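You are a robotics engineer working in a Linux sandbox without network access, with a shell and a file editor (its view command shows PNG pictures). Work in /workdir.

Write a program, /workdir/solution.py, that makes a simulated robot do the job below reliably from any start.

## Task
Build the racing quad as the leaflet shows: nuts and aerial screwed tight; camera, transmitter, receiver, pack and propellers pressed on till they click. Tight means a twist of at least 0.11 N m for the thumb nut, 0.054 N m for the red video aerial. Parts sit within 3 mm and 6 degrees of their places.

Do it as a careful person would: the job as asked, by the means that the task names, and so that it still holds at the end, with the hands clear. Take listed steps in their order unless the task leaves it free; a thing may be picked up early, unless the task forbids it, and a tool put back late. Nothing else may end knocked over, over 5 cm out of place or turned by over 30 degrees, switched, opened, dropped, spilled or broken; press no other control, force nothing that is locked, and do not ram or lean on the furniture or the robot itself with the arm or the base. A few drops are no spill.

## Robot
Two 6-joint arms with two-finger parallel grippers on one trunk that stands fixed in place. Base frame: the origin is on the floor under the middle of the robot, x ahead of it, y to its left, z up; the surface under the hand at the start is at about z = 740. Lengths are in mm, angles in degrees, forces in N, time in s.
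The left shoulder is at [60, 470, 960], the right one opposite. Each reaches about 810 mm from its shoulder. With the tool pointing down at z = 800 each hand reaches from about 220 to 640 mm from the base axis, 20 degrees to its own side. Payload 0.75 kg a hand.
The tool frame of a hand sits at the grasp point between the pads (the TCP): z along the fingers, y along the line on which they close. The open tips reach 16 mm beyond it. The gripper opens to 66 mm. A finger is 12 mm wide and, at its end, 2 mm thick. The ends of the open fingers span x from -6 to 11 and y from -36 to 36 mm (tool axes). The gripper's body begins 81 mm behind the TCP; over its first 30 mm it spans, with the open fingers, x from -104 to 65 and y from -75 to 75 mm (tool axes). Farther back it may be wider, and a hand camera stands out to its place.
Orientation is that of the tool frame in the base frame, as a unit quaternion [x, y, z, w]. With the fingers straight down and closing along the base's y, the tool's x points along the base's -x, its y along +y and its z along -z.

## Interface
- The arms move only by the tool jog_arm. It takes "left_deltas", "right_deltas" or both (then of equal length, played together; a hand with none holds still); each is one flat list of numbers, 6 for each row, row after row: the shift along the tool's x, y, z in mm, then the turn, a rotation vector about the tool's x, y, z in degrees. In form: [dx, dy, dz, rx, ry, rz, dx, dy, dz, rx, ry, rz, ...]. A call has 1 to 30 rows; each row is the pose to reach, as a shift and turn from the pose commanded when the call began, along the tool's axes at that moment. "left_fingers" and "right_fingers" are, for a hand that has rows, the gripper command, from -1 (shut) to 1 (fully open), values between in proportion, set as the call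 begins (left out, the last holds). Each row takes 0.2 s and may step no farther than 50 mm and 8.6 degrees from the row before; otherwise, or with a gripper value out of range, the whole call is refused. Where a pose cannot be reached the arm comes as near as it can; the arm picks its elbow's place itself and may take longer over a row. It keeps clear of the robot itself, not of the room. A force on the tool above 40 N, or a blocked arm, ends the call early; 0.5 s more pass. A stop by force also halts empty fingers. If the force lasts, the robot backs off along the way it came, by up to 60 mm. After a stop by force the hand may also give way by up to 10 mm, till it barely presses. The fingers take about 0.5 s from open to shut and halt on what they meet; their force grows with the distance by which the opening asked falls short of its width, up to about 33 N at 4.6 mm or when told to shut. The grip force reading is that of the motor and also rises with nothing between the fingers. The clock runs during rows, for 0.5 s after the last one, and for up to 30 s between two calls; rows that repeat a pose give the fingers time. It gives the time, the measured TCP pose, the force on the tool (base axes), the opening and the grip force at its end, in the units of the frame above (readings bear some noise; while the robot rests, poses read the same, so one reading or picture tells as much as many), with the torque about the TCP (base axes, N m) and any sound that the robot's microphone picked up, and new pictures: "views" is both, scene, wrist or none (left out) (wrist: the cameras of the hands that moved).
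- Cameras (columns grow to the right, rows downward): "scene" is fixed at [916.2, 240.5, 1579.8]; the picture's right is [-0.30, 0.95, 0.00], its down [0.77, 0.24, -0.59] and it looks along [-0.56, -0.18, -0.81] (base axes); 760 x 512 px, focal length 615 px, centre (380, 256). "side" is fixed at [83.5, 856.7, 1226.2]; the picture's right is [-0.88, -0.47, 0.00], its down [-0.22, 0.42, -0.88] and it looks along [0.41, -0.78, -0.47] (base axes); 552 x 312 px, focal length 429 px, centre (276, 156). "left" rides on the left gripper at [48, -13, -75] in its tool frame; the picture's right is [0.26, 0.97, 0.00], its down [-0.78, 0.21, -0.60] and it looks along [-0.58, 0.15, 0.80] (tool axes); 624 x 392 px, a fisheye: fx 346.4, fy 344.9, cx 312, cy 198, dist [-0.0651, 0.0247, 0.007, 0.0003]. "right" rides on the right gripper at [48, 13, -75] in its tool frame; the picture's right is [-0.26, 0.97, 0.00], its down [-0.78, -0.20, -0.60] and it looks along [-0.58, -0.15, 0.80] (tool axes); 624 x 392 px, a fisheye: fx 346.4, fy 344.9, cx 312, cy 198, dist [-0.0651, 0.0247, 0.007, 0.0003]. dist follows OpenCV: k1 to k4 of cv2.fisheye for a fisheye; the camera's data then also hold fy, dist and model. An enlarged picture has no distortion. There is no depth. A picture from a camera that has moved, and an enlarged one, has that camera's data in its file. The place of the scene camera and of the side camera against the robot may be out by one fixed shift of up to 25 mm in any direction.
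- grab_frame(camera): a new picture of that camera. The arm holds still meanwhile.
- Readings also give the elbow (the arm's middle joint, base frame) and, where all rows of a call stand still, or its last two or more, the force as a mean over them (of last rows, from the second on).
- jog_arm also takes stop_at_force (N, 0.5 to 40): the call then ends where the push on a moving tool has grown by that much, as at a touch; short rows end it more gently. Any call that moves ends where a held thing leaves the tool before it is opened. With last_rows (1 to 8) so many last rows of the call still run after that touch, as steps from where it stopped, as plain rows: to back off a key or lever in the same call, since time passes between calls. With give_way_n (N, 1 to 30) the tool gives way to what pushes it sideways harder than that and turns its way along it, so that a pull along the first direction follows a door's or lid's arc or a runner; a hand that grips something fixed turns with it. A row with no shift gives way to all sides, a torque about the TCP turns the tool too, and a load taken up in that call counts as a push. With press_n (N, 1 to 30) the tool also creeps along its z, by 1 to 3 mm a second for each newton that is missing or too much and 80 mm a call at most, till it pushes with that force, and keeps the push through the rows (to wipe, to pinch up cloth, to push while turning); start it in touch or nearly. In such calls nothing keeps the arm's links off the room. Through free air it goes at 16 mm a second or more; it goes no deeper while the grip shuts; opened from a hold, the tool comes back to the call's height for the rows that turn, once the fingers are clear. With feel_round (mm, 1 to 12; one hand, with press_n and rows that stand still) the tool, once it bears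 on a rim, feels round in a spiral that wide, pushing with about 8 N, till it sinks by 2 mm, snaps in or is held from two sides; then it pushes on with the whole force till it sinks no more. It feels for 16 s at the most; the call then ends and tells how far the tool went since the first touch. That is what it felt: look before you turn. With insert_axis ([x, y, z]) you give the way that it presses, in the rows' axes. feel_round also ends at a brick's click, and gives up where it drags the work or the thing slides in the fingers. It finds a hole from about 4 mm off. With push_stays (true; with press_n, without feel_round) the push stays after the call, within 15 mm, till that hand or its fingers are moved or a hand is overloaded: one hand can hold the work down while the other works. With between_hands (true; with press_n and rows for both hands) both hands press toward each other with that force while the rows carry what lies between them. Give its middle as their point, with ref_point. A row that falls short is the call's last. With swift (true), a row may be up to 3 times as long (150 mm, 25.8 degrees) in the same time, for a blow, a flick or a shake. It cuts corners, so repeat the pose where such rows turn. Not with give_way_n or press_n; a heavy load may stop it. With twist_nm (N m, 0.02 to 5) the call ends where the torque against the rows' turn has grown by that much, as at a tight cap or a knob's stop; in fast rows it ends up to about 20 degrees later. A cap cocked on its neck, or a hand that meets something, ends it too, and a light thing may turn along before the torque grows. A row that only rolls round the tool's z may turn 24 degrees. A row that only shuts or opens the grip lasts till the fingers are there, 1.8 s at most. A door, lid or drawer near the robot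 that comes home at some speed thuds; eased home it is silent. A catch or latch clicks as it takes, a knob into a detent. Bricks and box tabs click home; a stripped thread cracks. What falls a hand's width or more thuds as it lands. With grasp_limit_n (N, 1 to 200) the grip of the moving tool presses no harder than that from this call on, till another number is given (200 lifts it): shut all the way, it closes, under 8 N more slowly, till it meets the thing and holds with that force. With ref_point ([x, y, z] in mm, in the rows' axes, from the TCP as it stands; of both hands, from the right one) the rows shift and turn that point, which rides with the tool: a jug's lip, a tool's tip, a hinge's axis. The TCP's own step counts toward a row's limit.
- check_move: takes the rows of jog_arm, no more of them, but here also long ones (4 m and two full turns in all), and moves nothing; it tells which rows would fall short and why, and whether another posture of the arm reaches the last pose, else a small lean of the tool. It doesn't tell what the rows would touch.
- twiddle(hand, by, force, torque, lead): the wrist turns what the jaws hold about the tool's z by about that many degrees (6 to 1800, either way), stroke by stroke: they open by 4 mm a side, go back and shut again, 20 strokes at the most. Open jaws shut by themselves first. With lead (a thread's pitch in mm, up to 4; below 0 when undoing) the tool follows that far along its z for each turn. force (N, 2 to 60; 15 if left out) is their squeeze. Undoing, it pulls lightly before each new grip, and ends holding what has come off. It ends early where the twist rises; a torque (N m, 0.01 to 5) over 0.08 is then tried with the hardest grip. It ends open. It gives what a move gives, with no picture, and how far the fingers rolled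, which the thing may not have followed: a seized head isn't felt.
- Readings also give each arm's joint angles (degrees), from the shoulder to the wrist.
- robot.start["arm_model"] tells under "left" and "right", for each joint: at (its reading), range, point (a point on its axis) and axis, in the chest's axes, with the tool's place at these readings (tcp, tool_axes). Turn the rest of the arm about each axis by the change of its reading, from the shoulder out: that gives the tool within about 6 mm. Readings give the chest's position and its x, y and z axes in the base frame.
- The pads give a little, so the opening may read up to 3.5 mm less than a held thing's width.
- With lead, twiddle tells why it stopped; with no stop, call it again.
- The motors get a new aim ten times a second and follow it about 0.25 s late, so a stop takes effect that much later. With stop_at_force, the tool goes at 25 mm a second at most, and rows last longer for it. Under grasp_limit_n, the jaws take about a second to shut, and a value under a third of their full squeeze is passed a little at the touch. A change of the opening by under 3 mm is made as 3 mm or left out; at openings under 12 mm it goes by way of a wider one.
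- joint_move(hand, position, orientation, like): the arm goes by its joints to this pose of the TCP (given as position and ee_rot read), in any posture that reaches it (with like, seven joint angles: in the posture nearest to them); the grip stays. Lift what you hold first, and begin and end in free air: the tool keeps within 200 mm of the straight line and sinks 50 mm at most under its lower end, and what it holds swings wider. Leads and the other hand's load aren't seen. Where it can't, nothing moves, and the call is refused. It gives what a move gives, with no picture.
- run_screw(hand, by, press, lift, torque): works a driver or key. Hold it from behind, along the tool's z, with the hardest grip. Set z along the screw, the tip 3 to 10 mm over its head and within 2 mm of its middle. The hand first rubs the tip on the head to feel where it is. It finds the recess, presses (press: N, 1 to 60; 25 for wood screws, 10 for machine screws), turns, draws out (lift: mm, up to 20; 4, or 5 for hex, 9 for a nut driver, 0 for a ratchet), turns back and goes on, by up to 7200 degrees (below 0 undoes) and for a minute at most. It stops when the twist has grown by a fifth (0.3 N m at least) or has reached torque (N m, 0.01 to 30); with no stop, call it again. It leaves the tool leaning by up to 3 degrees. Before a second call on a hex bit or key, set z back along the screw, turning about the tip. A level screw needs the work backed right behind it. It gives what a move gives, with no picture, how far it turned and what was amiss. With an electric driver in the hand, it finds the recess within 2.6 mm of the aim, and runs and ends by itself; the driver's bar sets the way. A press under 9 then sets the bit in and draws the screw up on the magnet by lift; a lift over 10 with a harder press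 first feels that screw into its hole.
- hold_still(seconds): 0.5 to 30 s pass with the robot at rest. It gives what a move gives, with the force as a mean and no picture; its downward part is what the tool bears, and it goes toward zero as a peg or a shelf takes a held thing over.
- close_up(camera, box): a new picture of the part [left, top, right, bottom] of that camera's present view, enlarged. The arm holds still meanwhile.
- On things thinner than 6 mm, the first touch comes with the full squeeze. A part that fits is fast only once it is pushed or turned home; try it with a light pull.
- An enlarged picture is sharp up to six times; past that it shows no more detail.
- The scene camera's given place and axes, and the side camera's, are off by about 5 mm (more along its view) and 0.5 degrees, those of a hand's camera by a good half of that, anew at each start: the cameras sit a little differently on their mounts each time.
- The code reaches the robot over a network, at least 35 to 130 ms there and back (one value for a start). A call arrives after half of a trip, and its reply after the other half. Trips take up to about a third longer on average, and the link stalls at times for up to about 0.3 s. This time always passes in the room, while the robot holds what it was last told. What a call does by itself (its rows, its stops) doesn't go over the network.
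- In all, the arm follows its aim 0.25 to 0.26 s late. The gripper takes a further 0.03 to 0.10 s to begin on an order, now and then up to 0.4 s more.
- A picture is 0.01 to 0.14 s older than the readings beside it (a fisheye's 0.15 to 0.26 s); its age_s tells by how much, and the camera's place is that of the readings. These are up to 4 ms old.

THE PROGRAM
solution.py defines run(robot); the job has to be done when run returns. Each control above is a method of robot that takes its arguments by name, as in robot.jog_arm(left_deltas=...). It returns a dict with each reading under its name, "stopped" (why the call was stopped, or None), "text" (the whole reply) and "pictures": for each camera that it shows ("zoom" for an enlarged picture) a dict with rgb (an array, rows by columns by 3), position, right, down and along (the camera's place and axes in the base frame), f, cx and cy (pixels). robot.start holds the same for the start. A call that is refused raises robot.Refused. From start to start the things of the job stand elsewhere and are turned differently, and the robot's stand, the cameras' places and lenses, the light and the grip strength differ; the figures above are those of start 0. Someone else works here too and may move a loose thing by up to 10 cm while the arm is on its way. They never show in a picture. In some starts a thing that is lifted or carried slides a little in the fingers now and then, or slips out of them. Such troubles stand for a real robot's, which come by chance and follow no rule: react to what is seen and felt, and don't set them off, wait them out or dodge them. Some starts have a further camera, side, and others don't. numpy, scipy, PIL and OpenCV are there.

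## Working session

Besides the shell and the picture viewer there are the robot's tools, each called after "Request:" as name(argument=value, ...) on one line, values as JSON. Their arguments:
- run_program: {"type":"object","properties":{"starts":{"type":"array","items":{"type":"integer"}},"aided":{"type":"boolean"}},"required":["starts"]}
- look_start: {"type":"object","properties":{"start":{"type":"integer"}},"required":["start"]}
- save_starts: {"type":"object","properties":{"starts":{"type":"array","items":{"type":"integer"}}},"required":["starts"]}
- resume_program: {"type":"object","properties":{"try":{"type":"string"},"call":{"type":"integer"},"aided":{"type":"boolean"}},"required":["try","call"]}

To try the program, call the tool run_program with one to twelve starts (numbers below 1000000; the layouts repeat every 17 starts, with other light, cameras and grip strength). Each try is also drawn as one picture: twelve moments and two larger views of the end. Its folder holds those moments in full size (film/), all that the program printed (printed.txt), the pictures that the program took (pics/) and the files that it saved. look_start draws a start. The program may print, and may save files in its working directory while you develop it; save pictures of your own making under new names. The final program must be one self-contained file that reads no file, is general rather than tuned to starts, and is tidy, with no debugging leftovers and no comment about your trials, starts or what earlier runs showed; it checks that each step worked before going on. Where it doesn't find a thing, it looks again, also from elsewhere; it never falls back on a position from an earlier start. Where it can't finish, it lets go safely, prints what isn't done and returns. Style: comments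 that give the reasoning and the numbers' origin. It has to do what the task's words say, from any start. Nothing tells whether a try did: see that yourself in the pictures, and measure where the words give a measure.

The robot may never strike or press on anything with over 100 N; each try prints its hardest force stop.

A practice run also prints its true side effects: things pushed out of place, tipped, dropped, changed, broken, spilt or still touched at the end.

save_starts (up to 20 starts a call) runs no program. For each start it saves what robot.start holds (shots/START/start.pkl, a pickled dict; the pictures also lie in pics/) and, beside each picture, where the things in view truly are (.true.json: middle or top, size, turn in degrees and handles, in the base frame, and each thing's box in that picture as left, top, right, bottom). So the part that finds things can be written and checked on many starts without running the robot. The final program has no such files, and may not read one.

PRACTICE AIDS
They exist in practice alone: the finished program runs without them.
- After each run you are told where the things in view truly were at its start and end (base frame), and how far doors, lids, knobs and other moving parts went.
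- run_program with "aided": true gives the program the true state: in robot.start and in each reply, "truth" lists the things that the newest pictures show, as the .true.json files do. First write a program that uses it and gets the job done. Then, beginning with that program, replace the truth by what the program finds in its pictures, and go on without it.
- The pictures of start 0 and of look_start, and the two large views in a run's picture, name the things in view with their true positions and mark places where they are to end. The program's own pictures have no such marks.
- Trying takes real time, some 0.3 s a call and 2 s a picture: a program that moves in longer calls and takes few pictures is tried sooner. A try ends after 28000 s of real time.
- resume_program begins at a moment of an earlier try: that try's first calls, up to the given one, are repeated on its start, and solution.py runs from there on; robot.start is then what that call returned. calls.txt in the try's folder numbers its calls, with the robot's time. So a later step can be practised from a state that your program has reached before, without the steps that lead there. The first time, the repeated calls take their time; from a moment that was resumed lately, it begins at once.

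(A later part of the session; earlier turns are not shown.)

```bash
cd /workdir && cat src/f_kinematics.py src/g_arm.py
```

```text
# ============================================================================
# The arm: waist, shoulder and elbow, then roll, pitch and roll at the wrist.
# Lengths and limits are those of robot.start["arm_model"].
# ============================================================================
UPPER = np.array([59.55, 0, 300.0])
FORE, HAND = 300.0, 199.8
CRANK = np.degrees(np.arctan2(UPPER[0], UPPER[2]))     # the elbow's angle with the arm straight
LOWEST = np.array([-175, -104, CRANK + 13, -175, 12, -175])
HIGHEST = np.array([175, 70, 178, 175, 126, 175])


def chain(q):
    """The tool's pose, and each joint's axis and a point on it, all from the shoulder."""
    R, p, axes, points = np.eye(3), np.zeros(q.shape[:-1] + (3,)), [], []
    for j, (axis, link) in enumerate(zip((2, 1, 1, 2, 1, 2), (0 * Z, UPPER, FORE * Z, 0 * Z, 0 * Z, HAND * Z))):
        R = R @ spin(axis, q[..., j])
        axes.append(R[..., axis])
        points.append(p)
        p = p + R @ link
    return pose(R, p), np.stack(axes, -2), np.stack(points, -2)


def jacobian(q, point=None):
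    """The turn (radians) and the move of a point of the tool for one degree of each joint."""
    T, axes, points = chain(q)
    point = T[..., :3, 3] if point is None else point
    columns = np.concatenate([axes, np.cross(axes, point[..., None, :] - points)], -1)
    return np.radians(np.swapaxes(columns, -1, -2))


def solve_joints(T):
    """The angles that reach poses given from the shoulder, elbow up; NaN where too far."""
    R = T[..., :3, :3]
    x, y, z = np.moveaxis(T[..., :3, 3] - HAND * R[..., 2], -1, 0)
    upper = norm(UPPER)
    cos = (x * x + y * y + z * z - upper ** 2 - FORE ** 2) / (2 * upper * FORE)
    bend = np.arccos(np.where(np.abs(cos) < 1, cos, np.nan))
    waist, elbow = np.degrees(np.arctan2(y, x)), np.degrees(bend) + CRANK
    lift = np.arctan2(np.hypot(x, y), z) - np.arctan2(FORE * np.sin(bend), upper + FORE * cos)
    lift = np.degrees(lift) - CRANK
    M = spin(1, -lift - elbow) @ spin(2, -waist) @ R
    wrist = [np.arctan2(M[..., 1, 2], M[..., 0, 2]), np.arccos(np.clip(M[..., 2, 2], -1, 1)),
             np.arctan2(M[..., 2, 1], -M[..., 2, 0])]
    return np.stack([waist, lift, elbow, *np.degrees(wrist)], -1)


def leeway(q):
    """The degrees left to the nearest limit; far below 0 for a pose that is out of reach."""
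    return np.nan_to_num(np.minimum(q - LOWEST, HIGHEST - q).min(-1), nan=-999)


def weights_on(q):
    """Roughly the torque (N m) that the arm's own weight puts on each joint."""
    T, axes, points = chain(q)
    elbow, wrist = points[..., 2, :], points[..., 3, :]
    masses = ((1, 0.8, 0.6 * elbow), (2, 0.5, (elbow + wrist) / 2), (5, 0.9, wrist + 100 * T[..., :3, 2]))
    return sum(kg * 0.00981 * (np.cross(at[..., None, :] - points, -Z) * axes).sum(-1) * (np.arange(6) <= last)
               for last, kg, at in masses)


class Calibration:
    """What lies between an arm's readings and the truth, learnt from its camera's fixes.

    Each joint is off by a constant, by its load and a little by its own angle;
    the shoulder stands and leans a little amiss, and so does the camera.
    """

    SPREAD = np.r_[np.full(6, 3.0), np.full(6, 0.5), np.full(12, 0.35), np.full(3, 0.5), np.full(3, 8.0),
                   np.full(3, 0.4), np.full(3, 1.5)]
    MIDDLE = np.array([0, 30, 70, 0, 70, 0.0])
    ROUGH = np.diag(np.r_[np.radians([0.12] * 3), [0.45] * 3] ** 2)     # what the model leaves over

    def __init__(self, shoulder, mount):
        self.shoulder, self.mount = shoulder, mount
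        self.x, self.covariance = np.zeros(len(self.SPREAD)), np.diag(self.SPREAD ** 2)
        self.fixes = []

    def _terms(self, q):
        a = np.radians(q - self.MIDDLE)
        return np.stack([np.ones_like(q), weights_on(q), np.sin(a), np.cos(a) - 1], -2)

    def _offsets(self, q):
        return (self._terms(q) * self.x[:24].reshape(4, 6)).sum(-2)

    @property
    def _base(self):
        return pose(exp_rot(np.radians(self.x[24:27])), self.shoulder + self.x[27:30])

    @property
    def _seat(self):
        """The tool's frame, as the camera sees the fingers, against the arm's last link."""
        return pose(exp_rot(np.radians(self.x[30:33])), self.x[33:36])

    def tool(self, q):
        return self._base @ chain(q + self._offsets(q))[0] @ self._seat

    def joints(self, T, rounds=3):
        """The readings at which the tool is truly there; with no rounds, good to a degree or two."""
        true = solve_joints(inv(self._base) @ T @ inv(self._seat))
        q = true - self._offsets(self.MIDDLE)
        for _ in range(rounds):
            q = true - self._offsets(q)
        return q

    def _slopes(self, q):
        """The camera's poses at these readings, and how each unknown moves them."""
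        tool = self.tool(q)
        camera = tool @ self.mount
        eye = camera[:, :3, 3]
        J = jacobian(q + self._offsets(q), eye - self._base[:3, 3])
        blocks = [(J[:, :, None, :] * self._terms(q)[:, None]).reshape(len(q), 6, 24)]
        for frame in (pose(None, np.tile(self._base[:3, 3], (len(q), 1))), tool):
            axes = np.swapaxes(frame[:, :3, :3], 1, 2)
            turn = np.radians(np.concatenate([axes, np.cross(axes, (eye - frame[:, :3, 3])[:, None])], 2))
            blocks += [np.swapaxes(b, 1, 2) for b in (turn, np.concatenate([0 * axes, axes], 2))]
        return camera, np.concatenate(blocks, 2)

    def doubt(self, q):
        """The covariance of the camera's pose at a reading."""
        J = self._slopes(q[None])[1][0]
        return J @ self.covariance @ J.T + self.ROUGH

    def learn(self, rounds=2, slack=0.0):
        """Fit all fixes.  Their x and y count to the nearest square, and less with slack (mm)."""
        q, seen, noise = (np.array(column) for column in zip(*self.fixes))
        information = np.linalg.inv(noise + self.ROUGH + np.diag([0, 0, 0, 1, 1, 0]) * slack ** 2)
        prior = np.diag(self.SPREAD ** -2)
        for k in range(rounds):
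            camera, J = self._slopes(q)
            miss = gap(seen, camera)
            miss[:, 3:5] = wrap(miss[:, 3:5], PITCH)
            size = np.einsum("ni,nij,nj->n", miss, information, miss)
            weighted = information / (1 + size / max(15, 2 * np.median(size)))[:, None, None] @ J
            self.covariance = np.linalg.inv(prior + np.einsum("nia,nib->ab", J, weighted))
            self.x = self.x + self.covariance @ (np.einsum("nia,ni->a", weighted, miss) - prior @ self.x)
        return miss

    def begin(self):
        """The first fit: by turn and height alone, then with the grid's phase that suits best."""
        miss = self.learn(6, slack=1000)
        self.x[27:29] += np.angle(np.exp(2j * np.pi * miss[:, 3:5] / PITCH).sum(0)) / (2 * np.pi) * PITCH
        for slack in (5, 2, 0):
            miss = self.learn(3, slack)
        return miss


# ============================================================================
# Moving an arm and looking with its camera.
# ============================================================================
OPEN = 66.0


class Arm:
    """One arm.  Paths are lists of joint readings; poses are true poses of the tool."""

    # Every joint comes to its last stop the same way round, so friction leaves it
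    # short by a like amount each time.  The run-up lifts the tool some 30 mm.
    RUN_UP = np.array([-0.7, -2.5, -1.3, 1.5, 3.0, 1.5])
    STIFFNESS = np.array([330, 330, 330, 150, 150, 150])    # N m a radian, from pressing on the bench
    RUN_IN = (1, 1, 0.7, 0.5, 0.35, 0.22, 0.12, 0.06, 0.02, 0, 0)

    def __init__(self, robot, side):
        self.robot, self.side = robot, side
        self.sign = 1 if side == "left" else -1
        start = robot.start
        self.shoulder = np.add(start["arm_model"][side]["point"][1], start["chest position"])
        self.read(start)
        self.aim, self.lag = self.q.copy(), np.zeros(6)
        self.way = np.zeros(6)
        # How far each joint trails its aim (degrees) going up in angle, and going down.
        self.trail = np.array([[-0.14, -0.42, -0.4, -0.2, -0.2, -0.2], [0.12, 1.3, 0.4, 0.2, 0.25, 0.15]])
        self.short = np.array([0.16, 0.37, 0.31, 0.14, 0.17, 0.03])     # the same at the end of a slow run
        self.lens = {k: v for k, v in start["pictures"][side].items() if k != "rgb"}
        axes = Rotation.from_matrix(np.array([self.lens[k] for k in ("right", "down", "along")]).T)
        mount = inv(chain(self.q)[0]) @ pose(axes.as_matrix(), self.lens["position"] - self.shoulder)
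        self.calibration = Calibration(self.shoulder, mount)
        self.patch, self.patched_at = np.zeros(6), EYE
        self.grey = None
        self.held, self.held_width, self.in_hand = None, 0.0, EYE

    def read(self, reply):
        """The tool's pose is read more finely than the joints, so it sharpens their angles."""
        side = self.side
        q = np.delete(reply[side + "_joint angles"], 2) * np.where([1, 0, 0, 1, 0, 1], -self.sign, 1)
        read = pose(Rotation.from_quat(reply[side + "_ee_rot"]).as_matrix(),
                    reply[side + "_position"] - self.shoulder)
        J, trust = jacobian(q), belief(0.04, 0.06)
        self.q = q + np.linalg.solve(J.T @ trust @ J + np.eye(6) / 0.03 ** 2,
                                     J.T @ trust @ gap(read, chain(q)[0]))
        self.reply, self.width = reply, reply[side + "_grip_width"]
        self.force = np.array(reply.get(side + "_mean force", reply[side + "_ft_force"]), float)

    # ------------------------------------------------------------ true poses
    @property
    def mount(self):
        return self.calibration.mount

    def _patch(self, T):
        """The newest fix mends the calibration, the less the farther from where it was made."""
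        way = gap(T, self.patched_at)
        share = np.exp(-(norm(way[3:]) / 150) ** 2 - (norm(way[:3]) / 0.6) ** 2)
        centre = self.patched_at[:3, 3]
        return shift(share * self.patch[3:]) @ about(centre, exp_rot(share * self.patch[:3]))

    def tool_at(self, q):
        T = self.calibration.tool(q)
        return self._patch(T) @ T

    @property
    def tool(self):
        return self.tool_at(self.q)

    def joints(self, T):
        return self.calibration.joints(inv(self._patch(T)) @ T)

    def truly(self, camera):
        """Take this as where the camera truly is now."""
        self.patched_at = self.calibration.tool(self.q)
        self.patch = gap(camera @ inv(self.mount), self.patched_at)

    # ---------------------------------------------------------------- moving
    def send(self, aims, **options):
        """Play these joint aims as rows.  False if the robot stopped on the way."""
        rows, last = [], self.aim
        for aim in aims:
            step = gap(*chain(np.array([aim, last]))[0])
            count = int(max(norm(step[3:]) / 44, np.degrees(norm(step[:3])) / 7.5, np.abs(aim - last).max() / 12)) + 1
            rows += [last + (aim - last) * (k + 1) / count for k in range(count)]
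            last = aim
        for part in np.array_split(np.array(rows), -(-len(rows) // 30)):
            steps = inv(chain(self.aim)[0]) @ chain(part)[0]
            deltas = np.c_[steps[:, :3, 3], np.degrees(log_rot(steps[:, :3, :3]))]
            self.read(self.robot.jog_arm(**{self.side + "_deltas": deltas.ravel().tolist()}, **options))
            self.aim = part[-1]
            if self.reply["stopped"]:
                # A stop makes the pose reached the pose commanded.
                self.aim, self.lag, self.way = self.q.copy(), np.zeros(6), np.zeros(6)
                return False
        return True

    def _trail(self, q, way):
        """The shoulder's friction grows with its load, which is 6 N m halfway out."""
        load = np.ones(6)
        load[1] = max(weights_on(q)[1], 1.5) / 6
        return np.where(way > 0, self.trail[0], self.trail[1] * load), load

    def follow(self, path, pace=38.0, rest=2, **options):
        """Go along a path at up to 'pace' mm a row, easing in and out; what is out of reach is left off.

        Where a joint turns round, its aim first jumps across the band in which it sticks.
        """
        path = np.array([self.q, *(q for q in path if leeway(q) > -3)])
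        if len(path) == 1:
            return False
        steps = np.diff(path, axis=0)
        middles = np.einsum("nij,nj->ni", jacobian(path[:-1] + steps / 2), steps)
        lengths = np.maximum(np.linalg.norm(middles[:, 3:], axis=1),
                             np.maximum(300 * np.linalg.norm(middles[:, :3], axis=1), 3 * np.abs(steps).max(1)))
        marks = np.r_[0, np.cumsum(lengths + 1e-6)]
        aims, gone, speed, last = [], 0.0, 0.0, self.q
        self.lag = self.q - self.aim
        while gone < marks[-1]:
            speed = min(pace, 1.6 * speed + 0.2 * pace, 0.55 * (marks[-1] - gone) + 0.8)
            gone = min(gone + speed, marks[-1])
            q = np.array([np.interp(gone, marks, column) for column in path.T])
            ahead = np.array([np.interp(gone + 4, marks, column) for column in path.T]) - last
            moving = np.abs(ahead) > 0.12
            turned = moving & (np.sign(ahead) != self.way)
            self.way = np.where(moving, np.sign(ahead), self.way)
            renew = turned | moving & (gone > 25)
            self.lag = np.where(renew, self._trail(q, self.way)[0], self.lag)
            aims.append(q - self.lag)
            last = q
        went = self.send(aims + aims[-1:] * rest, **options)
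        if went and marks[-1] > 60:
            trail, load = self._trail(self.q, self.way)
            tail = path[-1] - np.array([np.interp(marks[-1] - 30, marks, column) for column in path.T])
            miss = np.clip(self.q - self.aim - trail, -0.5, 0.5) * (tail * self.way > 0.6)
            self.trail += 0.2 * miss * np.array([self.way > 0, (self.way < 0) / load])
        return went

    def line(self, T):
        """The path that takes the tool straight to a pose."""
        here = self.tool
        step = gap(T, here)
        count = int(max(norm(step[3:]) / 12, np.degrees(norm(step[:3])) / 5)) + 1
        return [self.joints(between(here, T, (k + 1) / count)) for k in range(count)]

    def run_up(self, q, point):
        """A step of all the joints, each well beyond its friction, that lifts a point of the tool straight up."""
        J = jacobian(q, apply(chain(q)[0], point))[3:5]
        free, tries = [0, 3, 4], []
        for signs in itertools.product((1, -1), repeat=3):
            step = self.RUN_UP.copy()
            step[free] *= signs
            A = J[:, free] * np.abs(step[free])
            change = -A.T @ np.linalg.solve(A @ A.T + 0.3 * np.eye(2), J @ step)
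            step[free] += change * np.abs(step[free])
            small = np.maximum(0.7 - np.abs(step / self.RUN_UP), 0).sum()
            tries.append((0.3 * norm(change) + norm(J @ step) + 8 * small - 0.1 * sum(signs), step))
        return min(tries, key=lambda one: one[0])[1]

    def above(self, T, point):
        """The joint angles from which the run to this pose begins."""
        goal = self.joints(T)
        return goal + self.run_up(goal, point)

    def settle(self, T, point, within=0.4, tries=6):
        """Bring a point of the tool to its place, with run-ups till it is near enough."""
        goal = self.joints(T)
        step = self.run_up(goal, point)
        for k in range(tries):
            if (self.q - goal)[1] > 0.6 * step[1] and not self.follow([goal + step], 16, 0):
                return False
            self.way = -np.sign(step)
            aim = goal + self.way * self.short
            if not self.send([aim + share * step for share in self.RUN_IN]):
                return False
            miss = apply(self.tool, point) - apply(T, point)
            if miss[2] > 3.5:
                return False
            self.short -= 0.35 * self.way * np.clip(self.q - goal, -0.6, 0.6)
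            if norm(miss[:2]) < within * (1 + 0.2 * k) and abs(miss[2]) < max(within, 1.5 - within):
                break
        return True

    def creep(self, step, pace=2.0, **options):
        """Shift the aim without regard to where the arm is, so that no joint is kicked."""
        here, count = self.tool, int(norm(step) / pace) + 2
        start = self.joints(here)
        return self.send([self.aim + self.joints(shift(step * min(k + 1, count) / count) @ here) - start
                          for k in range(count + 1)], **options)

    def flex(self, force, point):
        """How far the aims must lead the joints for a point of the tool to push with this force."""
        return np.degrees(np.degrees(jacobian(self.q, apply(chain(self.q)[0], point))[3:].T @ force) / 1000 / self.STIFFNESS)

    def rise(self, height, **options):
        """Go straight up, gently at first."""
        return self.follow(self.line(shift(0, 0, height) @ self.tool), 12, **options)

    def fingers(self, width, **options):
        command = float(np.clip(2 * width / OPEN - 1, -1, 1))
        return self.send([self.aim] * 3, **{self.side + "_fingers": command}, **options)

    # --------------------------------------------------------------- looking
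    def zoom(self, target=None, radius=60.0):
        """An enlarged picture of a ball round the target, or of the whole middle of the view."""
        camera, lens = self.tool @ self.mount, self.lens
        size, centre, half = np.array([624, 392]), np.array([312, 196]), 196
        if target is not None:
            local = apply(inv(camera), target)
            off = np.arctan2(norm(local[:2]), local[2])
            centre = (lens["cx"], lens["cy"]) + lens["f"] * off * (1 + lens["dist"][0] * off ** 2) * unit(local[:2])
            half = int(np.clip(lens["f"] * np.arctan2(radius, norm(local)), 55, 196))
        corner = np.clip(centre - half, 0, size - 2 * half).astype(int)
        box = np.r_[corner, corner + 2 * half].tolist()
        picture = Picture(self.robot.close_up(camera=self.side, box=box)["pictures"]["zoom"], camera, self.grey)
        self.grey = picture.grey
        picture.q, picture.width = self.q, self.width
        picture.blockers = [(FINGERS[side], inv(self.mount) @ shift(0, side * self.width / 2, 0), 1.0) for side in (-1, 1)]
        return picture
```

```bash
cd /workdir && cat src/i_kit.py src/j_bench.py src/k_plan.py
```

```text
# ============================================================================
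# The parts, and where each may be gripped.
# ============================================================================
FINGERS = {side: finger(side) for side in (-1, 1)}
PAD = np.array([2.5, 0, 12.0])          # the middle of what touches: 4 mm behind the tips, in the tool's frame


class Grips:
    """All the ways to hold a shape: poses of the tool in the shape's frame, widths and costs.

    A row names the middle between two faces, their axis, their distance and a cost.
    The axis None stands for every diameter of something that is round about z.
    Each grip comes once more 2 mm shallower, for where the tips would meet the ground.
    """

    STEP = 10

    def __init__(self, shape, rows):
        tools, extras = [], []
        for (centre, axis, width, cost), shallow in itertools.product(rows, (0, 1)):
            for y in spin(2, np.arange(10 * shallow, 360, 20)) @ Y if axis is None else (axis, -axis):
                z = np.array([rot(y, a) @ (X if y[2] else Z) for a in range(5 * shallow, 360, self.STEP)])
                R = np.stack([np.cross(y, z), np.tile(y, (len(z), 1)), z], -1)
                tools.append(pose(R, centre - R @ (PAD + 2 * shallow * Z)))
                extras += [(width, cost + 0.6 * shallow)] * len(z)
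        self.tools, (self.widths, self.costs) = np.concatenate(tools), np.array(extras, float).T
        points = np.r_[shape.face_points[:250], shape.vertices]
        self.costs[self._pinched(apply(inv(self.tools), points), self.widths[:, None])] = np.inf

    @staticmethod
    def _pinched(points, widths):
        """Whether the fingers would close on something other than the faces, or the body meet the part."""
        x, y, z = np.moveaxis(points, -1, 0)
        cuts = np.array(FINGER_CUTS[::-1]).T
        x0, x1, y0 = (np.interp(z, cuts[0], column) for column in cuts[1:4])
        return ((z < 17) & (x > x0 - 1) & (x < x1 + 1) & (np.abs(y) - widths / 2 > y0 + 1.2) | (z < -55)).any(1)

    def rolled(self, steps):
        """For each grip, the index of the one that comes in so many steps farther round its axis."""
        count, index = 360 // self.STEP, np.arange(len(self.tools))
        return index - index % count + (index + steps) % count


BASE = Kind("base plate", base_plate(), "red", (0, 0, -3))
MOTOR_ARM = Kind("motor arm", motor_arm(), "red", (80, 0, 9), grips=[
    ((36, 0, 3), Y, 13.1, 0), ((62, 0, 3), Y, 13.1, 0.2), ((72, 0, 3), Y, 13.1, 0.4),
    ((MOTOR, 0, 16), None, 24.1, 1.5), ((62, 0, 3), Z, 6.5, 2)])
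CONTROLLER = Kind("speed controller", speed_controller(), "green", (2, 0, 4.5), grips=[
    ((0, 0, 6), Y, 42, 0), ((6, 0, 5.5), X, 54, 1.5)])
FLIGHT = Kind("flight controller", flight_controller(), "blue", (0, 0, 4.5), grips=[
    ((0, 0, 6), Y, 42.2, 0), ((0, 0, 5.5), X, 42, 1.5)])
CAMERA = Kind("camera", nose_camera(), "red", (-1, 0, 12), grips=[
    ((0, 0, 18), Y, 19, 0), ((0, 0, 12), Y, 19, 0.1), ((-4.45, 0, 15), X, 27.9, 0.6), ((0, 0, 12), Z, 24, 0.3)])
TRANSMITTER = Kind("transmitter", transmitter(), "gold", (0.5, 0, 8), grips=[
    ((0, 0, 11), Y, 24, 0), ((0, 0, 11), X, 22.2, 0), ((0, 0, 8), Y, 24, 0.1), ((0, 0, 8), X, 22.2, 0.1),
    ((SOCKET, 0, 23.5), None, 5.8, 1.5)])
TOP = Kind("top plate", top_plate(), "orange", (0, 0, 2), grips=[
    ((4, 0, 9.5), Y, 41.2, 0), ((0, 0, 2), Y, 56.2, 1), ((-12, 0, 9.5), Y, 41.2, 0.5), ((20, 0, 9.5), Y, 41.2, 0.5)])
NUT = Kind("thumb nut", thumb_nut(), "gold", (0, 0, 5.525), 0, True, grips=[((0, 0, 6.8), None, 13.8, 0)])
PACK = Kind("pack", race_pack(), "yellow", (0.5, 0, 13), grips=[
    ((0, 0, 18), Y, 34, 0), ((-16, 0, 18), Y, 34, 1), ((16, 0, 18), Y, 34, 1), ((0, 0, 13), Y, 34, 0.3),
    ((0, 0, 13), Z, 26, 0.3)])
RECEIVER = Kind("receiver", receiver(), "cream", (0, 0, 6), 4, grips=[((0, 0, 8), X, 22, 0), ((0, 0, 8), Y, 22, 0)])
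AERIAL = Kind("aerial", aerial(), "red", (0, 0, 36), 0, grips=[((0, 0, 63), None, 18, 0)])
PURPLE, GREEN = (Kind(colour + " propeller", propeller(colour, pitch), colour, (0, 0, 4.45), 2, True,
                      grips=[((0, 0, 6.3), X, 12.8, 0)]) for colour, pitch in (("purple", -21), ("green", 21)))
KIT = [TOP, PACK, AERIAL, FLIGHT, CONTROLLER, CAMERA, TRANSMITTER, RECEIVER] + 2 * [PURPLE, GREEN] \
    + 4 * [MOTOR_ARM, NUT]


# ============================================================================
# What lies on the bench, and how much room it leaves a hand.
# ============================================================================
MAT_HALF = np.array([150.0, 390.0])     # the jig is in the middle of the mat
LEAFLET = 172.0                         # this far behind the jig's middle it rises, leaning away at 45 degrees


class Thing:
    """A part: its pose (None while it is not known) and, once it is mounted, its seat."""

    def __init__(self, kind, T=None):
        self.kind, self.shape, self.T, self.seat = kind, kind.shape, T, None
        self.last = np.full(3, -999.0)  # where it was when it went missing
        self.fresh = True               # it still lies where it was first seen
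        self.failed = []                # grips that did not work

    @property
    def centre(self):
        return apply(self.T, self.shape.centre)


def skin(solids, step):
    """Points about a step apart all over the sides of four-sided solids."""
    points = []
    for solid in solids:
        for face in solid.faces:
            a, b, c, d = solid.vertices[list(face)]
            u, v = (np.linspace(0, 1, int(max(norm(p), norm(q)) / step) + 2)[:, None]
                    for p, q in ((b - a, c - d), (d - a, c - b)))
            points.append(((1 - v[:, None]) * (a + u * (b - a)) + v[:, None] * (d + u * (c - d))).reshape(-1, 3))
    return np.unique(np.concatenate(points).round(1), axis=0)


FINGER_SKIN = np.r_[skin(FINGERS[1].solids[:1], 5.5), skin(FINGERS[1].solids[1:], 11)]
BODY_SKIN = skin([Solid("black", rect(*box[:4]), *box[4:]) for box in BODY_BOXES], 22)
SLACK = 5.0                             # each open finger stands this far off the part


class Relief:
    """The height of everything, on a 1 mm grid, with its outlines grown by several margins."""

    LOW, HIGH = np.array([0, -660]), np.array([900, 660])
    MARGINS = (2, 4, 7, 16)

    def __init__(self, heights):
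        self.maps = {}
        for k in range(1, self.MARGINS[-1] + 1):
            heights = cv2.dilate(heights, cv2.getStructuringElement(cv2.MORPH_CROSS if k % 2 else cv2.MORPH_RECT, (3, 3)))
            if k in self.MARGINS:
                self.maps[k] = heights

    @classmethod
    def cells(cls, points):
        size = cls.HIGH - cls.LOW
        x, y = (np.clip(points[..., k] + (0.5 - cls.LOW[k]), 0, size[k] - 1).astype(np.int32) for k in (0, 1))
        return x * size[1] + y

    def over(self, points, margin):
        """The least height of each set of points over the relief."""
        return (points[..., 2] - self.maps[margin].take(self.cells(points))).min(-1)

    def finger_room(self, tools, openings, margins=(2,)):
        """The least height of the fingers over the relief, for each pose and each margin."""
        local = FINGER_SKIN + np.minimum(openings, OPEN)[:, None, None] / 2 * Y
        local = np.concatenate([local, local * (1, -1, 1)], 1).astype(np.float32)
        points = local @ np.swapaxes(tools[:, :3, :3], 1, 2).astype(np.float32) + tools[:, None, :3, 3].astype(np.float32)
        cells = self.cells(points)
        return [(points[..., 2] - self.maps[margin].take(cells)).min(-1) for margin in margins]

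    def crowding(self, tools, widths, least):
        """A cost for each pose of a hand round so wide a part; infinite without room for the least slack."""
        cost = np.full(len(tools), np.inf)
        body = apply(tools.astype(np.float32), BODY_SKIN)
        free = np.nonzero(self.over(body, 7) > 3)[0]
        tight = self.finger_room(tools[free], widths[free] + 2 * least)[0]
        free, tight = free[tight > 0.8], tight[tight > 0.8]
        wide = np.array(self.finger_room(tools[free], widths[free] + 2 * SLACK, self.MARGINS[:3]))
        cost[free] = 0.6 * np.maximum(2 - tight, 0) + (1.5, 1, 0.4) @ (wide < 0.5) \
            + 0.1 * np.clip(12 - self.over(body[free], 16), 0, 12)
        return cost

    def opening(self, tool, width, least):
        """How wide to open round a part: by the full slack if there is room."""
        openings = np.minimum(width + 2 * np.linspace(SLACK, least, 4), OPEN)
        clear = self.finger_room(np.array([tool] * 4), openings)[0] > 0.5
        return float(openings[clear.argmax() if clear.any() else -1])

    def passes(self, tools, width, load=None):
        """For each pose, whether a hand and the points that it carries are well clear of everything."""
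        fingers = FINGER_SKIN + width / 2 * Y
        points = np.r_[BODY_SKIN, fingers, fingers * (1, -1, 1), np.zeros((0, 3)) if load is None else load]
        return self.over(apply(tools, points), 16) > 14


class Bench:
    """The base plate in its jig, the parts, and the fixed things around them."""

    def __init__(self, middle, base=None):
        self.base = Thing(BASE, base)
        self.things = [Thing(kind) for kind in KIT]
        self.middle = np.array(middle)
        places = np.dstack(np.meshgrid(*map(np.arange, Relief.LOW, Relief.HIGH), indexing="ij"))
        x, y = np.moveaxis(places, -1, 0)
        self.ground = np.where(self.on_mat(places), MAT, TABLE).astype(np.float32)
        behind = (x > self.middle[0] + LEAFLET) & (np.abs(y - self.middle[1]) < 220)
        self.ground[behind] += x[behind] - self.middle[0] - LEAFLET + 5
        # The robot's own platform, and the column of each arm.
        self.ground[x < 165] = 865
        self.ground[np.hypot(x - 60, np.abs(y) - 470) < 105] = 1000
        self.bare = self.on_mat(places)

    def on_mat(self, points):
        return (np.abs(points[..., :2] - self.middle) < MAT_HALF).all(-1)

    @property
    def box(self):
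        """Where parts may lie: from the table's near edge to the leaflet, and 80 mm past the mat's ends."""
        return self.middle - (215, MAT_HALF[1] + 80), self.middle + (LEAFLET, MAT_HALF[1] + 80)

    def known(self, *but):
        return [thing for thing in [self.base] + self.things if thing.T is not None and thing not in but]

    def loose(self):
        return [thing for thing in self.things if thing.T is not None and not thing.seat]

    def lose(self, thing):
        thing.last, thing.T, thing.seat, thing.fresh = thing.centre, None, None, False

    def others(self, *but):
        return [(thing.shape, thing.T) for thing in self.known(*but)]

    def heights(self, things):
        heights = self.ground.copy()
        for thing in things:
            points = apply(thing.T, np.r_[thing.shape.face_points, thing.shape.edge_points])
            np.maximum.at(heights.reshape(-1), Relief.cells(points), points[:, 2])
        return heights

    def relief(self, *but):
        return Relief(self.heights(self.known(*but)))

    def rested(self, kind, T, within):
        """The pose laid flat on the mat or the table, if no corner has to move more than so much for it."""
        corners = apply(T, kind.shape.vertices)
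        flat = kind.settled(T, MAT if self.on_mat(apply(T, kind.balance)) else TABLE)
        return flat if np.linalg.norm(apply(flat, kind.shape.vertices) - corners, axis=1).max() < within else T

    def vacate(self, thing):
        """A part has left its place: the mat is bare there, unless the part stood on a rest or a pin."""
        under = Relief(self.heights([thing]) - self.ground)
        if thing.kind is AERIAL and thing.fresh or thing.T[2, 2] > 0.998 and thing.T[2, 3] > MAT + 5 and thing.fresh:
            self.ground[under.maps[2] > 0] = thing.T[2, 3] + (0 if thing.kind in (MOTOR_ARM, TOP) else 10)
        else:
            self.bare |= (under.maps[16] > 0) & (self.ground == MAT)
        thing.fresh = False

    def note_clutter(self, pictures):
        """Whatever is seen on the mat and is no part is a rest or a pin, up to 12 mm high."""
        volume = Volume(pictures, *self.box, self.on_mat, self.others(), MAT + 12)
        back = np.c_[np.eye(2)[::-1], Relief.LOW - volume.low[:2]] / volume.STEP[0]
        bare, seen, wood = (cv2.warpAffine(
            volume.level(z, channel)[1], back, self.ground.shape[::-1], flags=cv2.INTER_LINEAR | cv2.WARP_INVERSE_MAP)
            for z, channel in ((MAT, -2), (MAT, -1), (MAT + 7, HUES.index("wood"))))
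        inner = cv2.erode(self.bare.astype(np.uint8), np.ones((17, 17), np.uint8)) > 0
        parts = Relief(self.heights(self.known()) - self.ground)
        self.ground[inner & (wood > 0.5) & (parts.maps[2] == 0)] = MAT + 8
        self.ground[inner & (seen > 0.6) & (bare < 0.55 * seen) & (parts.maps[16] == 0)] = MAT + 12
        self.bare &= bare > 0.45


# ============================================================================
# Planning.  A part often cannot go to its seat in one grip: it lies on its
# side, or only the other arm reaches the seat.  So the cheapest chain of grips
# is sought, with the part set down on bare mat in between.
# ============================================================================
Plan = collections.namedtuple("Plan", "cost arm grip start goal direct")
RELAY = 3.0                             # the cost of one more setting down


def awkwardness(arm, tools):
    """A cost for each pose of the tool; infinite where the arm cannot be there, and 40 mm higher."""
    q = arm.calibration.joints(tools, 0)
    room = np.minimum(leeway(q), leeway(arm.calibration.joints(shift(0, 0, 40) @ tools, 0)) + 2)
    lean = np.degrees(np.arccos(np.clip(-tools[..., 2, 2], -1, 1)))
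    dip = np.degrees(np.arccos(np.clip(-(tools[..., :3, :3] @ arm.mount[:3, 2])[..., 2], -1, 1)))
    # A nearly straight elbow or wrist moves coarsely, and a camera that looks along the bench sees little.
    cost = (lean / 40) ** 2 + (dip / 70) ** 4 + (np.maximum(36 - q[..., 2] + CRANK, 0) / 12) ** 2 \
        + (np.maximum(35 - q[..., 4], 0) / 15) ** 2 + (np.maximum(15 - room, 0) / 12) ** 2
    return np.where(room > 4, cost, np.inf)


def grip_costs(arms, kind, poses, relief, slack=3.0):
    """The cost of each grip (last index) for each arm (middle index) on a part in each of these poses."""
    grips = kind.grips
    costs = np.full((len(poses), len(arms), len(grips.tools)), np.inf)
    down = np.einsum("ki,gij->kgj", poses[:, 2, :3], grips.tools[:, :3, :3])
    usable = (down[..., 2] < -0.6) & (np.abs(down[..., 1]) < 0.45) & np.isfinite(grips.costs)
    k, g = np.nonzero(usable)
    tools = poses[k] @ grips.tools[g]
    each = np.stack([awkwardness(arm, tools) for arm in arms], 1) + (grips.costs[g] + 5 * down[k, g, 1] ** 2)[:, None]
    reached = np.nonzero(np.isfinite(each).any(1))[0]
    for part in np.array_split(reached, len(reached) // 300 + 1):
        each[part] += relief.crowding(tools[part], grips.widths[g[part]], slack)[:, None]
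    costs[k, :, g] = each
    return costs


def free_spots(bench, thing, arms, aside):
    """Poses on bare mat in which to set a part down: for each turn, the best for both arms and for either.

    A part that is to stay 'aside' keeps out of the square that the finished quad fills.
    """
    kind, poses = thing.kind, []
    free = bench.bare & (bench.heights(bench.known(thing)) <= MAT)
    if aside:
        free[:, np.abs(np.arange(Relief.LOW[1], Relief.HIGH[1]) - bench.middle[1]) < 135] = False
    room = cv2.distanceTransform(cv2.morphologyEx(free.astype(np.uint8), cv2.MORPH_OPEN, np.ones((5, 5), np.uint8)),
                                 cv2.DIST_L2, 3)
    places = np.stack(np.meshgrid(*(m + np.arange(-h, h, 12) for m, h in zip(bench.middle, MAT_HALF)), [MAT]), -1)
    places = places.reshape(-1, 3)
    far = np.array([np.linalg.norm(places - arm.shoulder, axis=1) for arm in arms])
    wishes = [np.maximum(far.max(0), 540)] + [np.abs(d - 480) + 0.3 * far.max(0) for d in far]
    # Set down upright, or lying as it does, or on a flat side.
    rests = [rest for rest in kind.rests if rest[2, 2] > 0.99 or kind is not AERIAL and (
        np.abs(rest[2, :3]).max() > 0.98 and rest[2, 2] > -0.5 or kind.tilt_between(rest[2, :3], thing.T[2, :3]) < 20)]
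    for rest in rests:
        for turn in range(0, 360, 20) if kind.turns or rest[2, 2] < 0.99 else (0,):
            T = pose(rot(Z, turn)) @ rest
            least = room.take(Relief.cells(places[:, None] + apply(T, kind.shape.edge_points[:60]))).min(1)
            for wish, count in zip(wishes, (3, 1, 1)):
                worth = np.where(least > 9, 3 * np.minimum(least, 35) - wish, -np.inf)
                for _ in range(count):
                    best = worth.argmax()
                    if np.isfinite(worth[best]):
                        poses.append(shift(places[best]) @ T)
                        worth[np.linalg.norm(places - places[best], axis=1) < 90] = -np.inf
    return np.reshape(poses, (-1, 4, 4))


def first_grips(arms, thing, relief):
    """The poses that a lying part may have once the fingers have shut on it, and the grips' costs for each.

    Fingers that close askew turn a loose part into line with them: about the vertical
    if it has the room, and a tall part also about a level axis.
    """
    kind, T = thing.kind, thing.T
    turns = [(Z, a) for a in ((0,) if kind in (NUT, AERIAL, PURPLE, GREEN) else (0, -14, 14, -28, 28))]
    tips = [(X, 0)] + [(axis, a) for axis in T[:3, :3].T if abs(axis[2]) < 0.5 for a in (-20, 20)] * (kind is PACK)
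    centre, points = apply(T, kind.balance), kind.shape.edge_points[:300]
    least = min(relief.over(apply(T, points), 2), 0) - 1
    turns = [turn for turn in turns if relief.over(apply(about(centre, rot(*turn)) @ T, points), 2) > least]
    starts = np.array([about(centre, rot(*turn) @ rot(*tip)) @ T for turn in turns for tip in tips])
    extras = np.array([(turn[1] ** 2 + tip[1] ** 2) / 100 for turn in turns for tip in tips])
    return starts, grip_costs(arms, kind, starts, relief) + extras[:, None, None]


def plan(bench, arms, thing, goals=None, without=()):
    """The first leg of the cheapest way to one of the goals, or with none to a place aside."""
    kind, relief = thing.kind, bench.relief(thing, *without)
    grips = kind.grips
    starts, firsts = first_grips(arms, thing, relief)
    first = firsts.min(0)
    for tool in thing.failed:
        first += 2.5 * (np.abs(grips.tools[:, :3, :3] - tool[:3, :3]).max((1, 2)) < 0.25)
    aside = goals is None
    goals = free_spots(bench, thing, arms, True) if aside else goals
    last = grip_costs(arms, kind, goals, relief, 3.0 if aside else 0.5)
    if not np.isfinite(first).any() or not np.isfinite(last).any():
        return None
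    # The grip at the seat counts most, since that is where precision is needed.
    last *= 1 if aside else 1.5
    ahead = last.min(0)
    if aside or (first + ahead).min() < first.min() + ahead.min() + RELAY:
        spots = np.zeros((0, 4, 4))
    else:
        spots = free_spots(bench, thing, arms, False)
    take = grip_costs(arms, kind, spots, relief)
    # Let go up to 20 degrees short of lying flat, a part drops the rest of the way.
    shorts = [(grips.rolled(k), 0.5 * k * k) for k in ((-2, -1, 0, 1, 2) if kind is not AERIAL else (0,))]
    leave = np.min([take[..., index] + cost for index, cost in shorts], 0)
    via = np.full((len(spots) + 1, *ahead.shape), np.inf)
    for _ in range(3):
        via[:-1] = leave + RELAY + (take + np.minimum(ahead, via.min(0))).min((1, 2))[:, None, None]
    total = first + np.minimum(ahead, via.min(0))
    if not np.isfinite(total).any():
        return None
    a, g = np.unravel_index(total.argmin(), total.shape)
    start = starts[firsts[:, a, g].argmin()]
    if ahead[a, g] <= via[:, a, g].min():
        return Plan(total[a, g], arms[a], g, start, goals[last[:, a, g].argmin()], not aside)
    k = via[:, a, g].argmin()
    index = min(shorts, key=lambda short: take[k, a, short[0][g]] + short[1])[0]
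    return Plan(total[a, g], arms[a], g, start, spots[k] @ grips.tools[index[g]] @ inv(grips.tools[g]), False)
```

```bash
cd /workdir && cat src/l_look.py
```

```text
# ============================================================================
# Getting about and looking: the survey, close looks, and the search for what
# is not where it was.
# ============================================================================
DOWN = np.diag([-1.0, 1, -1])           # the fingers down, the camera on the side away from the robot
# For each picture of an arm's survey: its aim from the mat's middle (y to the arm's own side),
# its distance, and how far it looks aside from the shoulder's line and off the vertical.
SURVEY = [(-150, 380, 290, -10, 22), (-30, 320, 300, 50, 32), (100, 380, 300, 10, 25), (100, 190, 310, 20, 28),
          (-30, 230, 290, -50, 30), (-150, 190, 290, 25, 22), (-150, 0, 300, -15, 25), (-30, 90, 300, 35, 32),
          (90, 10, 320, 0, 30)]


def mat_in_scene(data):
    """Roughly the middle of the mat: where a rectangle of its size is bluer than the wood around."""
    picture = Picture(data, pose(np.array([data[k] for k in ("right", "down", "along")]).T, data["position"]))
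    places = np.dstack(np.meshgrid(np.arange(160, 820, 4.0), np.arange(-680, 680, 4.0), [MAT], indexing="ij"))
    pixels = picture.project(places)[0]
    red, green, blue = np.moveaxis(lookup(picture.rgb.astype(np.float32), pixels), -1, 0)
    seen = (picture.inside(pixels) & (green > 70)).astype(np.float32)
    tint = np.clip((blue - red) / (green + 20), -0.4, 0.1) * seen
    inner, outer = (np.array([cv2.boxFilter(layer, -1, tuple(int(n) for n in (MAT_HALF[::-1] + rim) / 2), normalize=False)
                              for layer in (tint, seen)]) for rim in (0, 36))
    contrast = inner[0] / (inner[1] + 50) - (outer - inner)[0] / ((outer - inner)[1] + 50)
    contrast[(np.abs(places[..., :2] - (480, 0)) > (110, 200)).any(-1)] = -np.inf
    return places.reshape(-1, 3)[contrast.argmax(), :2]


def widened(covariance, lever):
    """The covariance of a pose anew for a point so far away."""
    return carry(lever) @ covariance @ carry(lever).T


class Lookout:
    """Both arms and the bench: it moves the hands about and keeps track of the parts."""

    def __init__(self, robot):
        self.arms = [Arm(robot, "left"), Arm(robot, "right")]
        self.bench = Bench(mat_in_scene(robot.start["pictures"]["scene"]))
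        self.parked = set()

    # ---------------------------------------------------------------- travel
    def park(self, arm):
        """Up and back beside its own shoulder, where the other arm never comes."""
        if arm not in self.parked:
            self._go(arm, arm.joints(pose(DOWN, (300, 430 * arm.sign, 1040))), 0)
            self.parked.add(arm)

    def travel(self, arm, goal, opening=None):
        for other in self.arms:
            if other is not arm:
                self.park(other)
        self.parked.discard(arm)
        return self._go(arm, goal, 3, opening)

    def _go(self, arm, goal, rest, opening=None):
        """By the joints, and as low as is safe: straight up at both ends, then the shoulder raised if need be."""
        relief = self.bench.relief(arm.held)
        load = apply(arm.in_hand, arm.held.shape.edge_points[:150]) if arm.held else None
        width = max(arm.width, opening or 0)

        def lift(q):
            ways = [arm.joints(shift(0, 0, height) @ arm.tool_at(q)) for height in (15, 30, 45, 60)]
            ways = np.array([q] + [way for way in ways if leeway(way) > 0])
            clear = relief.passes(arm.calibration.tool(ways), width, load)
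            return list(ways[:clear.argmax() + 1 if clear.any() else None])

        up, down = lift(arm.q), lift(goal)[::-1]
        for raised in (0, 2, 4, 6, 9, 12, 16, 20):
            across = np.linspace(up[-1], down[0], 30) - raised * np.eye(6)[1]
            if relief.passes(arm.calibration.tool(across), width, load).all():
                break
        options = {} if opening is None else {arm.side + "_fingers": 2 * opening / OPEN - 1}
        return arm.follow(up[1:] + [across[0], across[-1]] + down, 26 if arm.held else 38, rest, **options)

    def viewpoint(self, arm, target, distance, wish=None, earlier=()):
        """Joint angles for a picture of the target: along the wish, or else unlike the earlier pictures."""
        ray = unit((-0.42, 0.13 * arm.sign, 0.9))       # it passes well clear of the open fingers
        turn, dip, roll = (a.ravel() for a in np.meshgrid(
            np.arange(0, 360, 15), (20, 26, 32, 39, 47, 55), np.arange(-135, 181, 45)))
        R = spin(2, turn) @ spin(1, -dip) @ spin(2, roll) @ DOWN @ align(ray, Z)
        tools = pose(R, target - R @ (arm.mount[:3, 3] + distance * ray))
        q = arm.calibration.joints(tools, 0)
        cost = np.abs(q - arm.q).max(1) / 90 + (np.maximum(15 - leeway(q), 0) / 10) ** 2
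        if wish is None:
            # Straight down, the lamps glare in the parts' tops.
            cost += ((dip - 30) / 16) ** 2
            for picture in earlier:
                apart = np.degrees(np.arccos(np.clip(R @ ray @ unit(target - picture.camera[:3, 3]), -1, 1)))
                cost += (np.maximum(45 - apart, 0) / 14) ** 2
        else:
            cost += 150 * (1 - R @ ray @ wish) + np.abs(roll) / 90
        order = np.argsort(np.where(leeway(q) > 5, cost, np.inf))[:min(200, (leeway(q) > 5).sum())]
        order = order[self.bench.relief().passes(tools[order], OPEN)] if len(order) else order
        return arm.joints(tools[order[0]]) if len(order) else None

    # ------------------------------------------------------------ calibration
    def measure_fingers(self, arm):
        """The camera sits a little off its given place; the fingers in its picture tell by how much."""
        arm.fingers(22)
        arm.send([arm.aim] * 3)
        picture = arm.zoom(apply(arm.tool, (0, 0, 5)), 55)
        picture.camera, picture.blockers = EYE, []
        pair = Shape([s for side in (-1, 1) for s in finger(side, arm.width).solids[:2]], 1)
        only = pair.edge_points[:, 2] > -20
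        found = fit(pair, inv(arm.mount), [picture], belief(0.4, 2.5), 5, most=1000, only=only)
        if found.edges > 0.4:
            arm.calibration.mount = inv(found.T)
        return found.edges > 0.4

    def survey(self, arm):
        """Pictures of this arm's half of the bench."""
        pictures = []
        for x, y, distance, aside, dip in SURVEY:
            target = np.r_[self.bench.middle + (x, y * arm.sign), MAT]
            wish = rot(Z, heading(target - arm.shoulder) + aside * arm.sign) @ rot(Y, -dip) @ -Z
            q = self.viewpoint(arm, target, distance, wish)
            if q is not None and self.travel(arm, q, OPEN):
                pictures.append(arm.zoom())
        return pictures

    def calibrate(self, arm, pictures):
        """Learn the arm's errors from the grid in its first pictures, and give these their true cameras."""
        calibration = arm.calibration
        for round_ in range(3):
            fixes = []
            for picture in pictures:
                picture.camera = calibration.tool(picture.q) @ arm.mount
                grid = Grid(picture)
                prior = np.linalg.inv(calibration.doubt(picture.q)) / (4 if round_ == 1 else 1)
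                found = grid.usable and (grid.track(picture.camera, prior) if round_ else grid.search(picture.camera))
                if found:
                    fixes.append((picture.q, found[0], np.linalg.inv(found[1] + belief(30, 100))))
                    picture.camera = found[0]
            if len(fixes) < 4:
                return False
            calibration.fixes = fixes
            calibration.learn(3) if round_ else calibration.begin()
        return True

    def begin(self):
        """Calibrate both arms, tie them together by the base plate, and find the parts."""
        pictures, bench = [], self.bench
        for arm in self.arms:
            mine = []
            for attempt in range(3):
                for x in (-20, 70):
                    q = self.viewpoint(arm, np.r_[bench.middle + (x, 150 * arm.sign), MAT], 260)
                    if attempt or q is None or self.travel(arm, q) and self.measure_fingers(arm):
                        break
                mine += self.survey(arm)
                wide = 70 + 60 * attempt
                found = self.calibrate(arm, mine) and find_all(
                    [BASE], mine, bench.middle - (wide + 60, wide), bench.middle + (wide + 60, wide), bench.on_mat, [])
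                if found:
                    break
            else:
                return False
            base = found[0][1].T
            if bench.base.T is None:
                self.bench = bench = Bench(base[:2, 3], base)
            # The grid leaves each arm's world in doubt by whole squares.
            step = np.r_[PITCH * np.round((bench.base.T - base)[:2, 3] / PITCH), 0]
            arm.calibration.shoulder = arm.calibration.shoulder + step
            for picture in mine:
                picture.camera = shift(step) @ picture.camera
            pictures += mine
        self.recognise(pictures, *bench.box)
        bench.note_clutter(pictures)
        return True

    # ---------------------------------------------------------------- looking
    def snap(self, arm, target=None, radius=70.0, host=None, free=True):
        """A picture whose camera is placed by the grid, and then by the edges of a thing whose pose is known.

        'Free' pictures, taken with the hand touching nothing, also better the calibration.
        """
        picture = arm.zoom(target, radius)
        doubt = arm.calibration.doubt(arm.q) * (2 if free else 9)
        grid = Grid(picture, self.bench.on_mat)
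        found = grid.usable and grid.track(picture.camera, np.linalg.inv(doubt))
        if found:
            picture.camera, information = found
            doubt = np.linalg.inv(information + np.linalg.inv(doubt))
            if free:
                arm.calibration.fixes.append((arm.q, picture.camera, np.linalg.inv(information + belief(30, 100))))
                arm.calibration.learn(1)
        if host:
            held = [(arm.held.shape, picture.camera @ inv(arm.mount) @ arm.in_hand)] if arm.held else []
            others = nearby(host.shape, host.T, self.bench.others(host, arm.held)) + held
            doubt = widened(doubt, host.centre - picture.camera[:3, 3]) + np.linalg.inv(belief(0.3, 0.4))
            picture.host = fit(host.shape, host.T, [picture], np.linalg.inv(doubt), 2.5, others, 900)
            if picture.host.edges > 0.35:
                picture.camera = host.T @ inv(picture.host.T) @ picture.camera
        arm.truly(picture.camera)
        return picture

    def nearest(self, point):
        """The arm for a look at a point: the nearer one, or the one that is out if it is nearly as near."""
        def effort(arm):
            return max(norm(point - arm.shoulder), 660) - 30 * (arm not in self.parked)

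        return min((arm for arm in self.arms if not arm.held), key=effort)

    def look(self, target, radius, count, distance, earlier=(), arm=None, host=None):
        """So many pictures of a place, from different sides."""
        arm, pictures = arm or self.nearest(target), []
        for _ in range(count):
            for farther in (0, 40, 90):
                q = self.viewpoint(arm, target, distance + farther, earlier=[*earlier, *pictures])
                if q is not None:
                    break
            if q is not None and self.travel(arm, q, OPEN):
                pictures.append(self.snap(arm, target, radius, host))
        return pictures

    def recognise(self, pictures, low, high):
        """Check the loose parts that these pictures show within a box, and find those that are missing."""
        bench = self.bench
        for thing in bench.loose():
            points = apply(thing.T, thing.shape.face_points[:30])
            if (low < thing.centre[:2]).all() and (thing.centre[:2] < high).all() \
                    and sum(picture.shows(points).mean() for picture in pictures) > 1.5 \
                    and not best_fit(thing.kind, [thing.T], pictures, bench.others(thing)):
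                bench.lose(thing)
        missing = [thing for thing in bench.things if thing.T is None]
        for kind, found in find_all([thing.kind for thing in missing], pictures, low, high, bench.on_mat, bench.others()):
            thing = min((thing for thing in missing if thing.kind is kind and thing.T is None),
                        key=lambda thing: norm(thing.last - found.T[:3, 3]))
            thing.T = bench.rested(kind, found.T, 3.5)

    def inspect(self, thing, arm=None):
        """Measure a loose part from near by.  False if it is not there."""
        kind, pictures = thing.kind, []
        radius = max(thing.shape.radius + 20, 55)
        for count in (3 if kind.aliases[3:] else 2, 2):
            pictures += self.look(thing.centre, radius, count, max(165, 2.4 * radius), pictures, arm)
            others = self.bench.others(thing)
            found = pictures and best_fit(kind, [thing.T], pictures, others, True)
            if not found:
                found = pictures and find_all([kind], pictures, thing.centre[:2] - 70, thing.centre[:2] + 70,
                                              self.bench.on_mat, others)
                found = found and found[0][1]
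            if found and found.quality > 0.5:
                break
        if not found:
            self.bench.lose(thing)
            return False
        found = fit(thing.shape, found.T, pictures, belief(3, 1.5), 1.5, nearby(thing.shape, found.T, others), 900)
        thing.T = self.bench.rested(kind, found.T, 1.2)
        return True

    def search(self, thing):
        """Look for a part round its last place, and then all over the bench."""
        bench = self.bench
        low, high = bench.box
        if thing.last[2] > 0:
            pictures = []
            for dx, dy in ((0, 0), (-55, -55), (-55, 55), (55, 55), (55, -55)):
                target = np.r_[np.clip(thing.last[:2] + (dx, dy), low + 50, high - 60), MAT]
                pictures += self.look(target, 200, 1, 250, pictures[-2:])
            self.recognise(pictures, np.maximum(thing.last[:2] - 150, low), np.minimum(thing.last[:2] + 150, high))
        if thing.T is None:
            pictures = []
            for arm, x, y in itertools.product(self.arms, (-150, -20, 100), (390, 280, 170, 50)):
                y = 440 - y if x == -20 else y
                target = np.r_[bench.middle + (x, y * arm.sign), MAT]
                pictures += self.look(target, 200, 1, 250, pictures[-2:], arm)
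            self.recognise(pictures, low, high)
        return thing.T is not None
```

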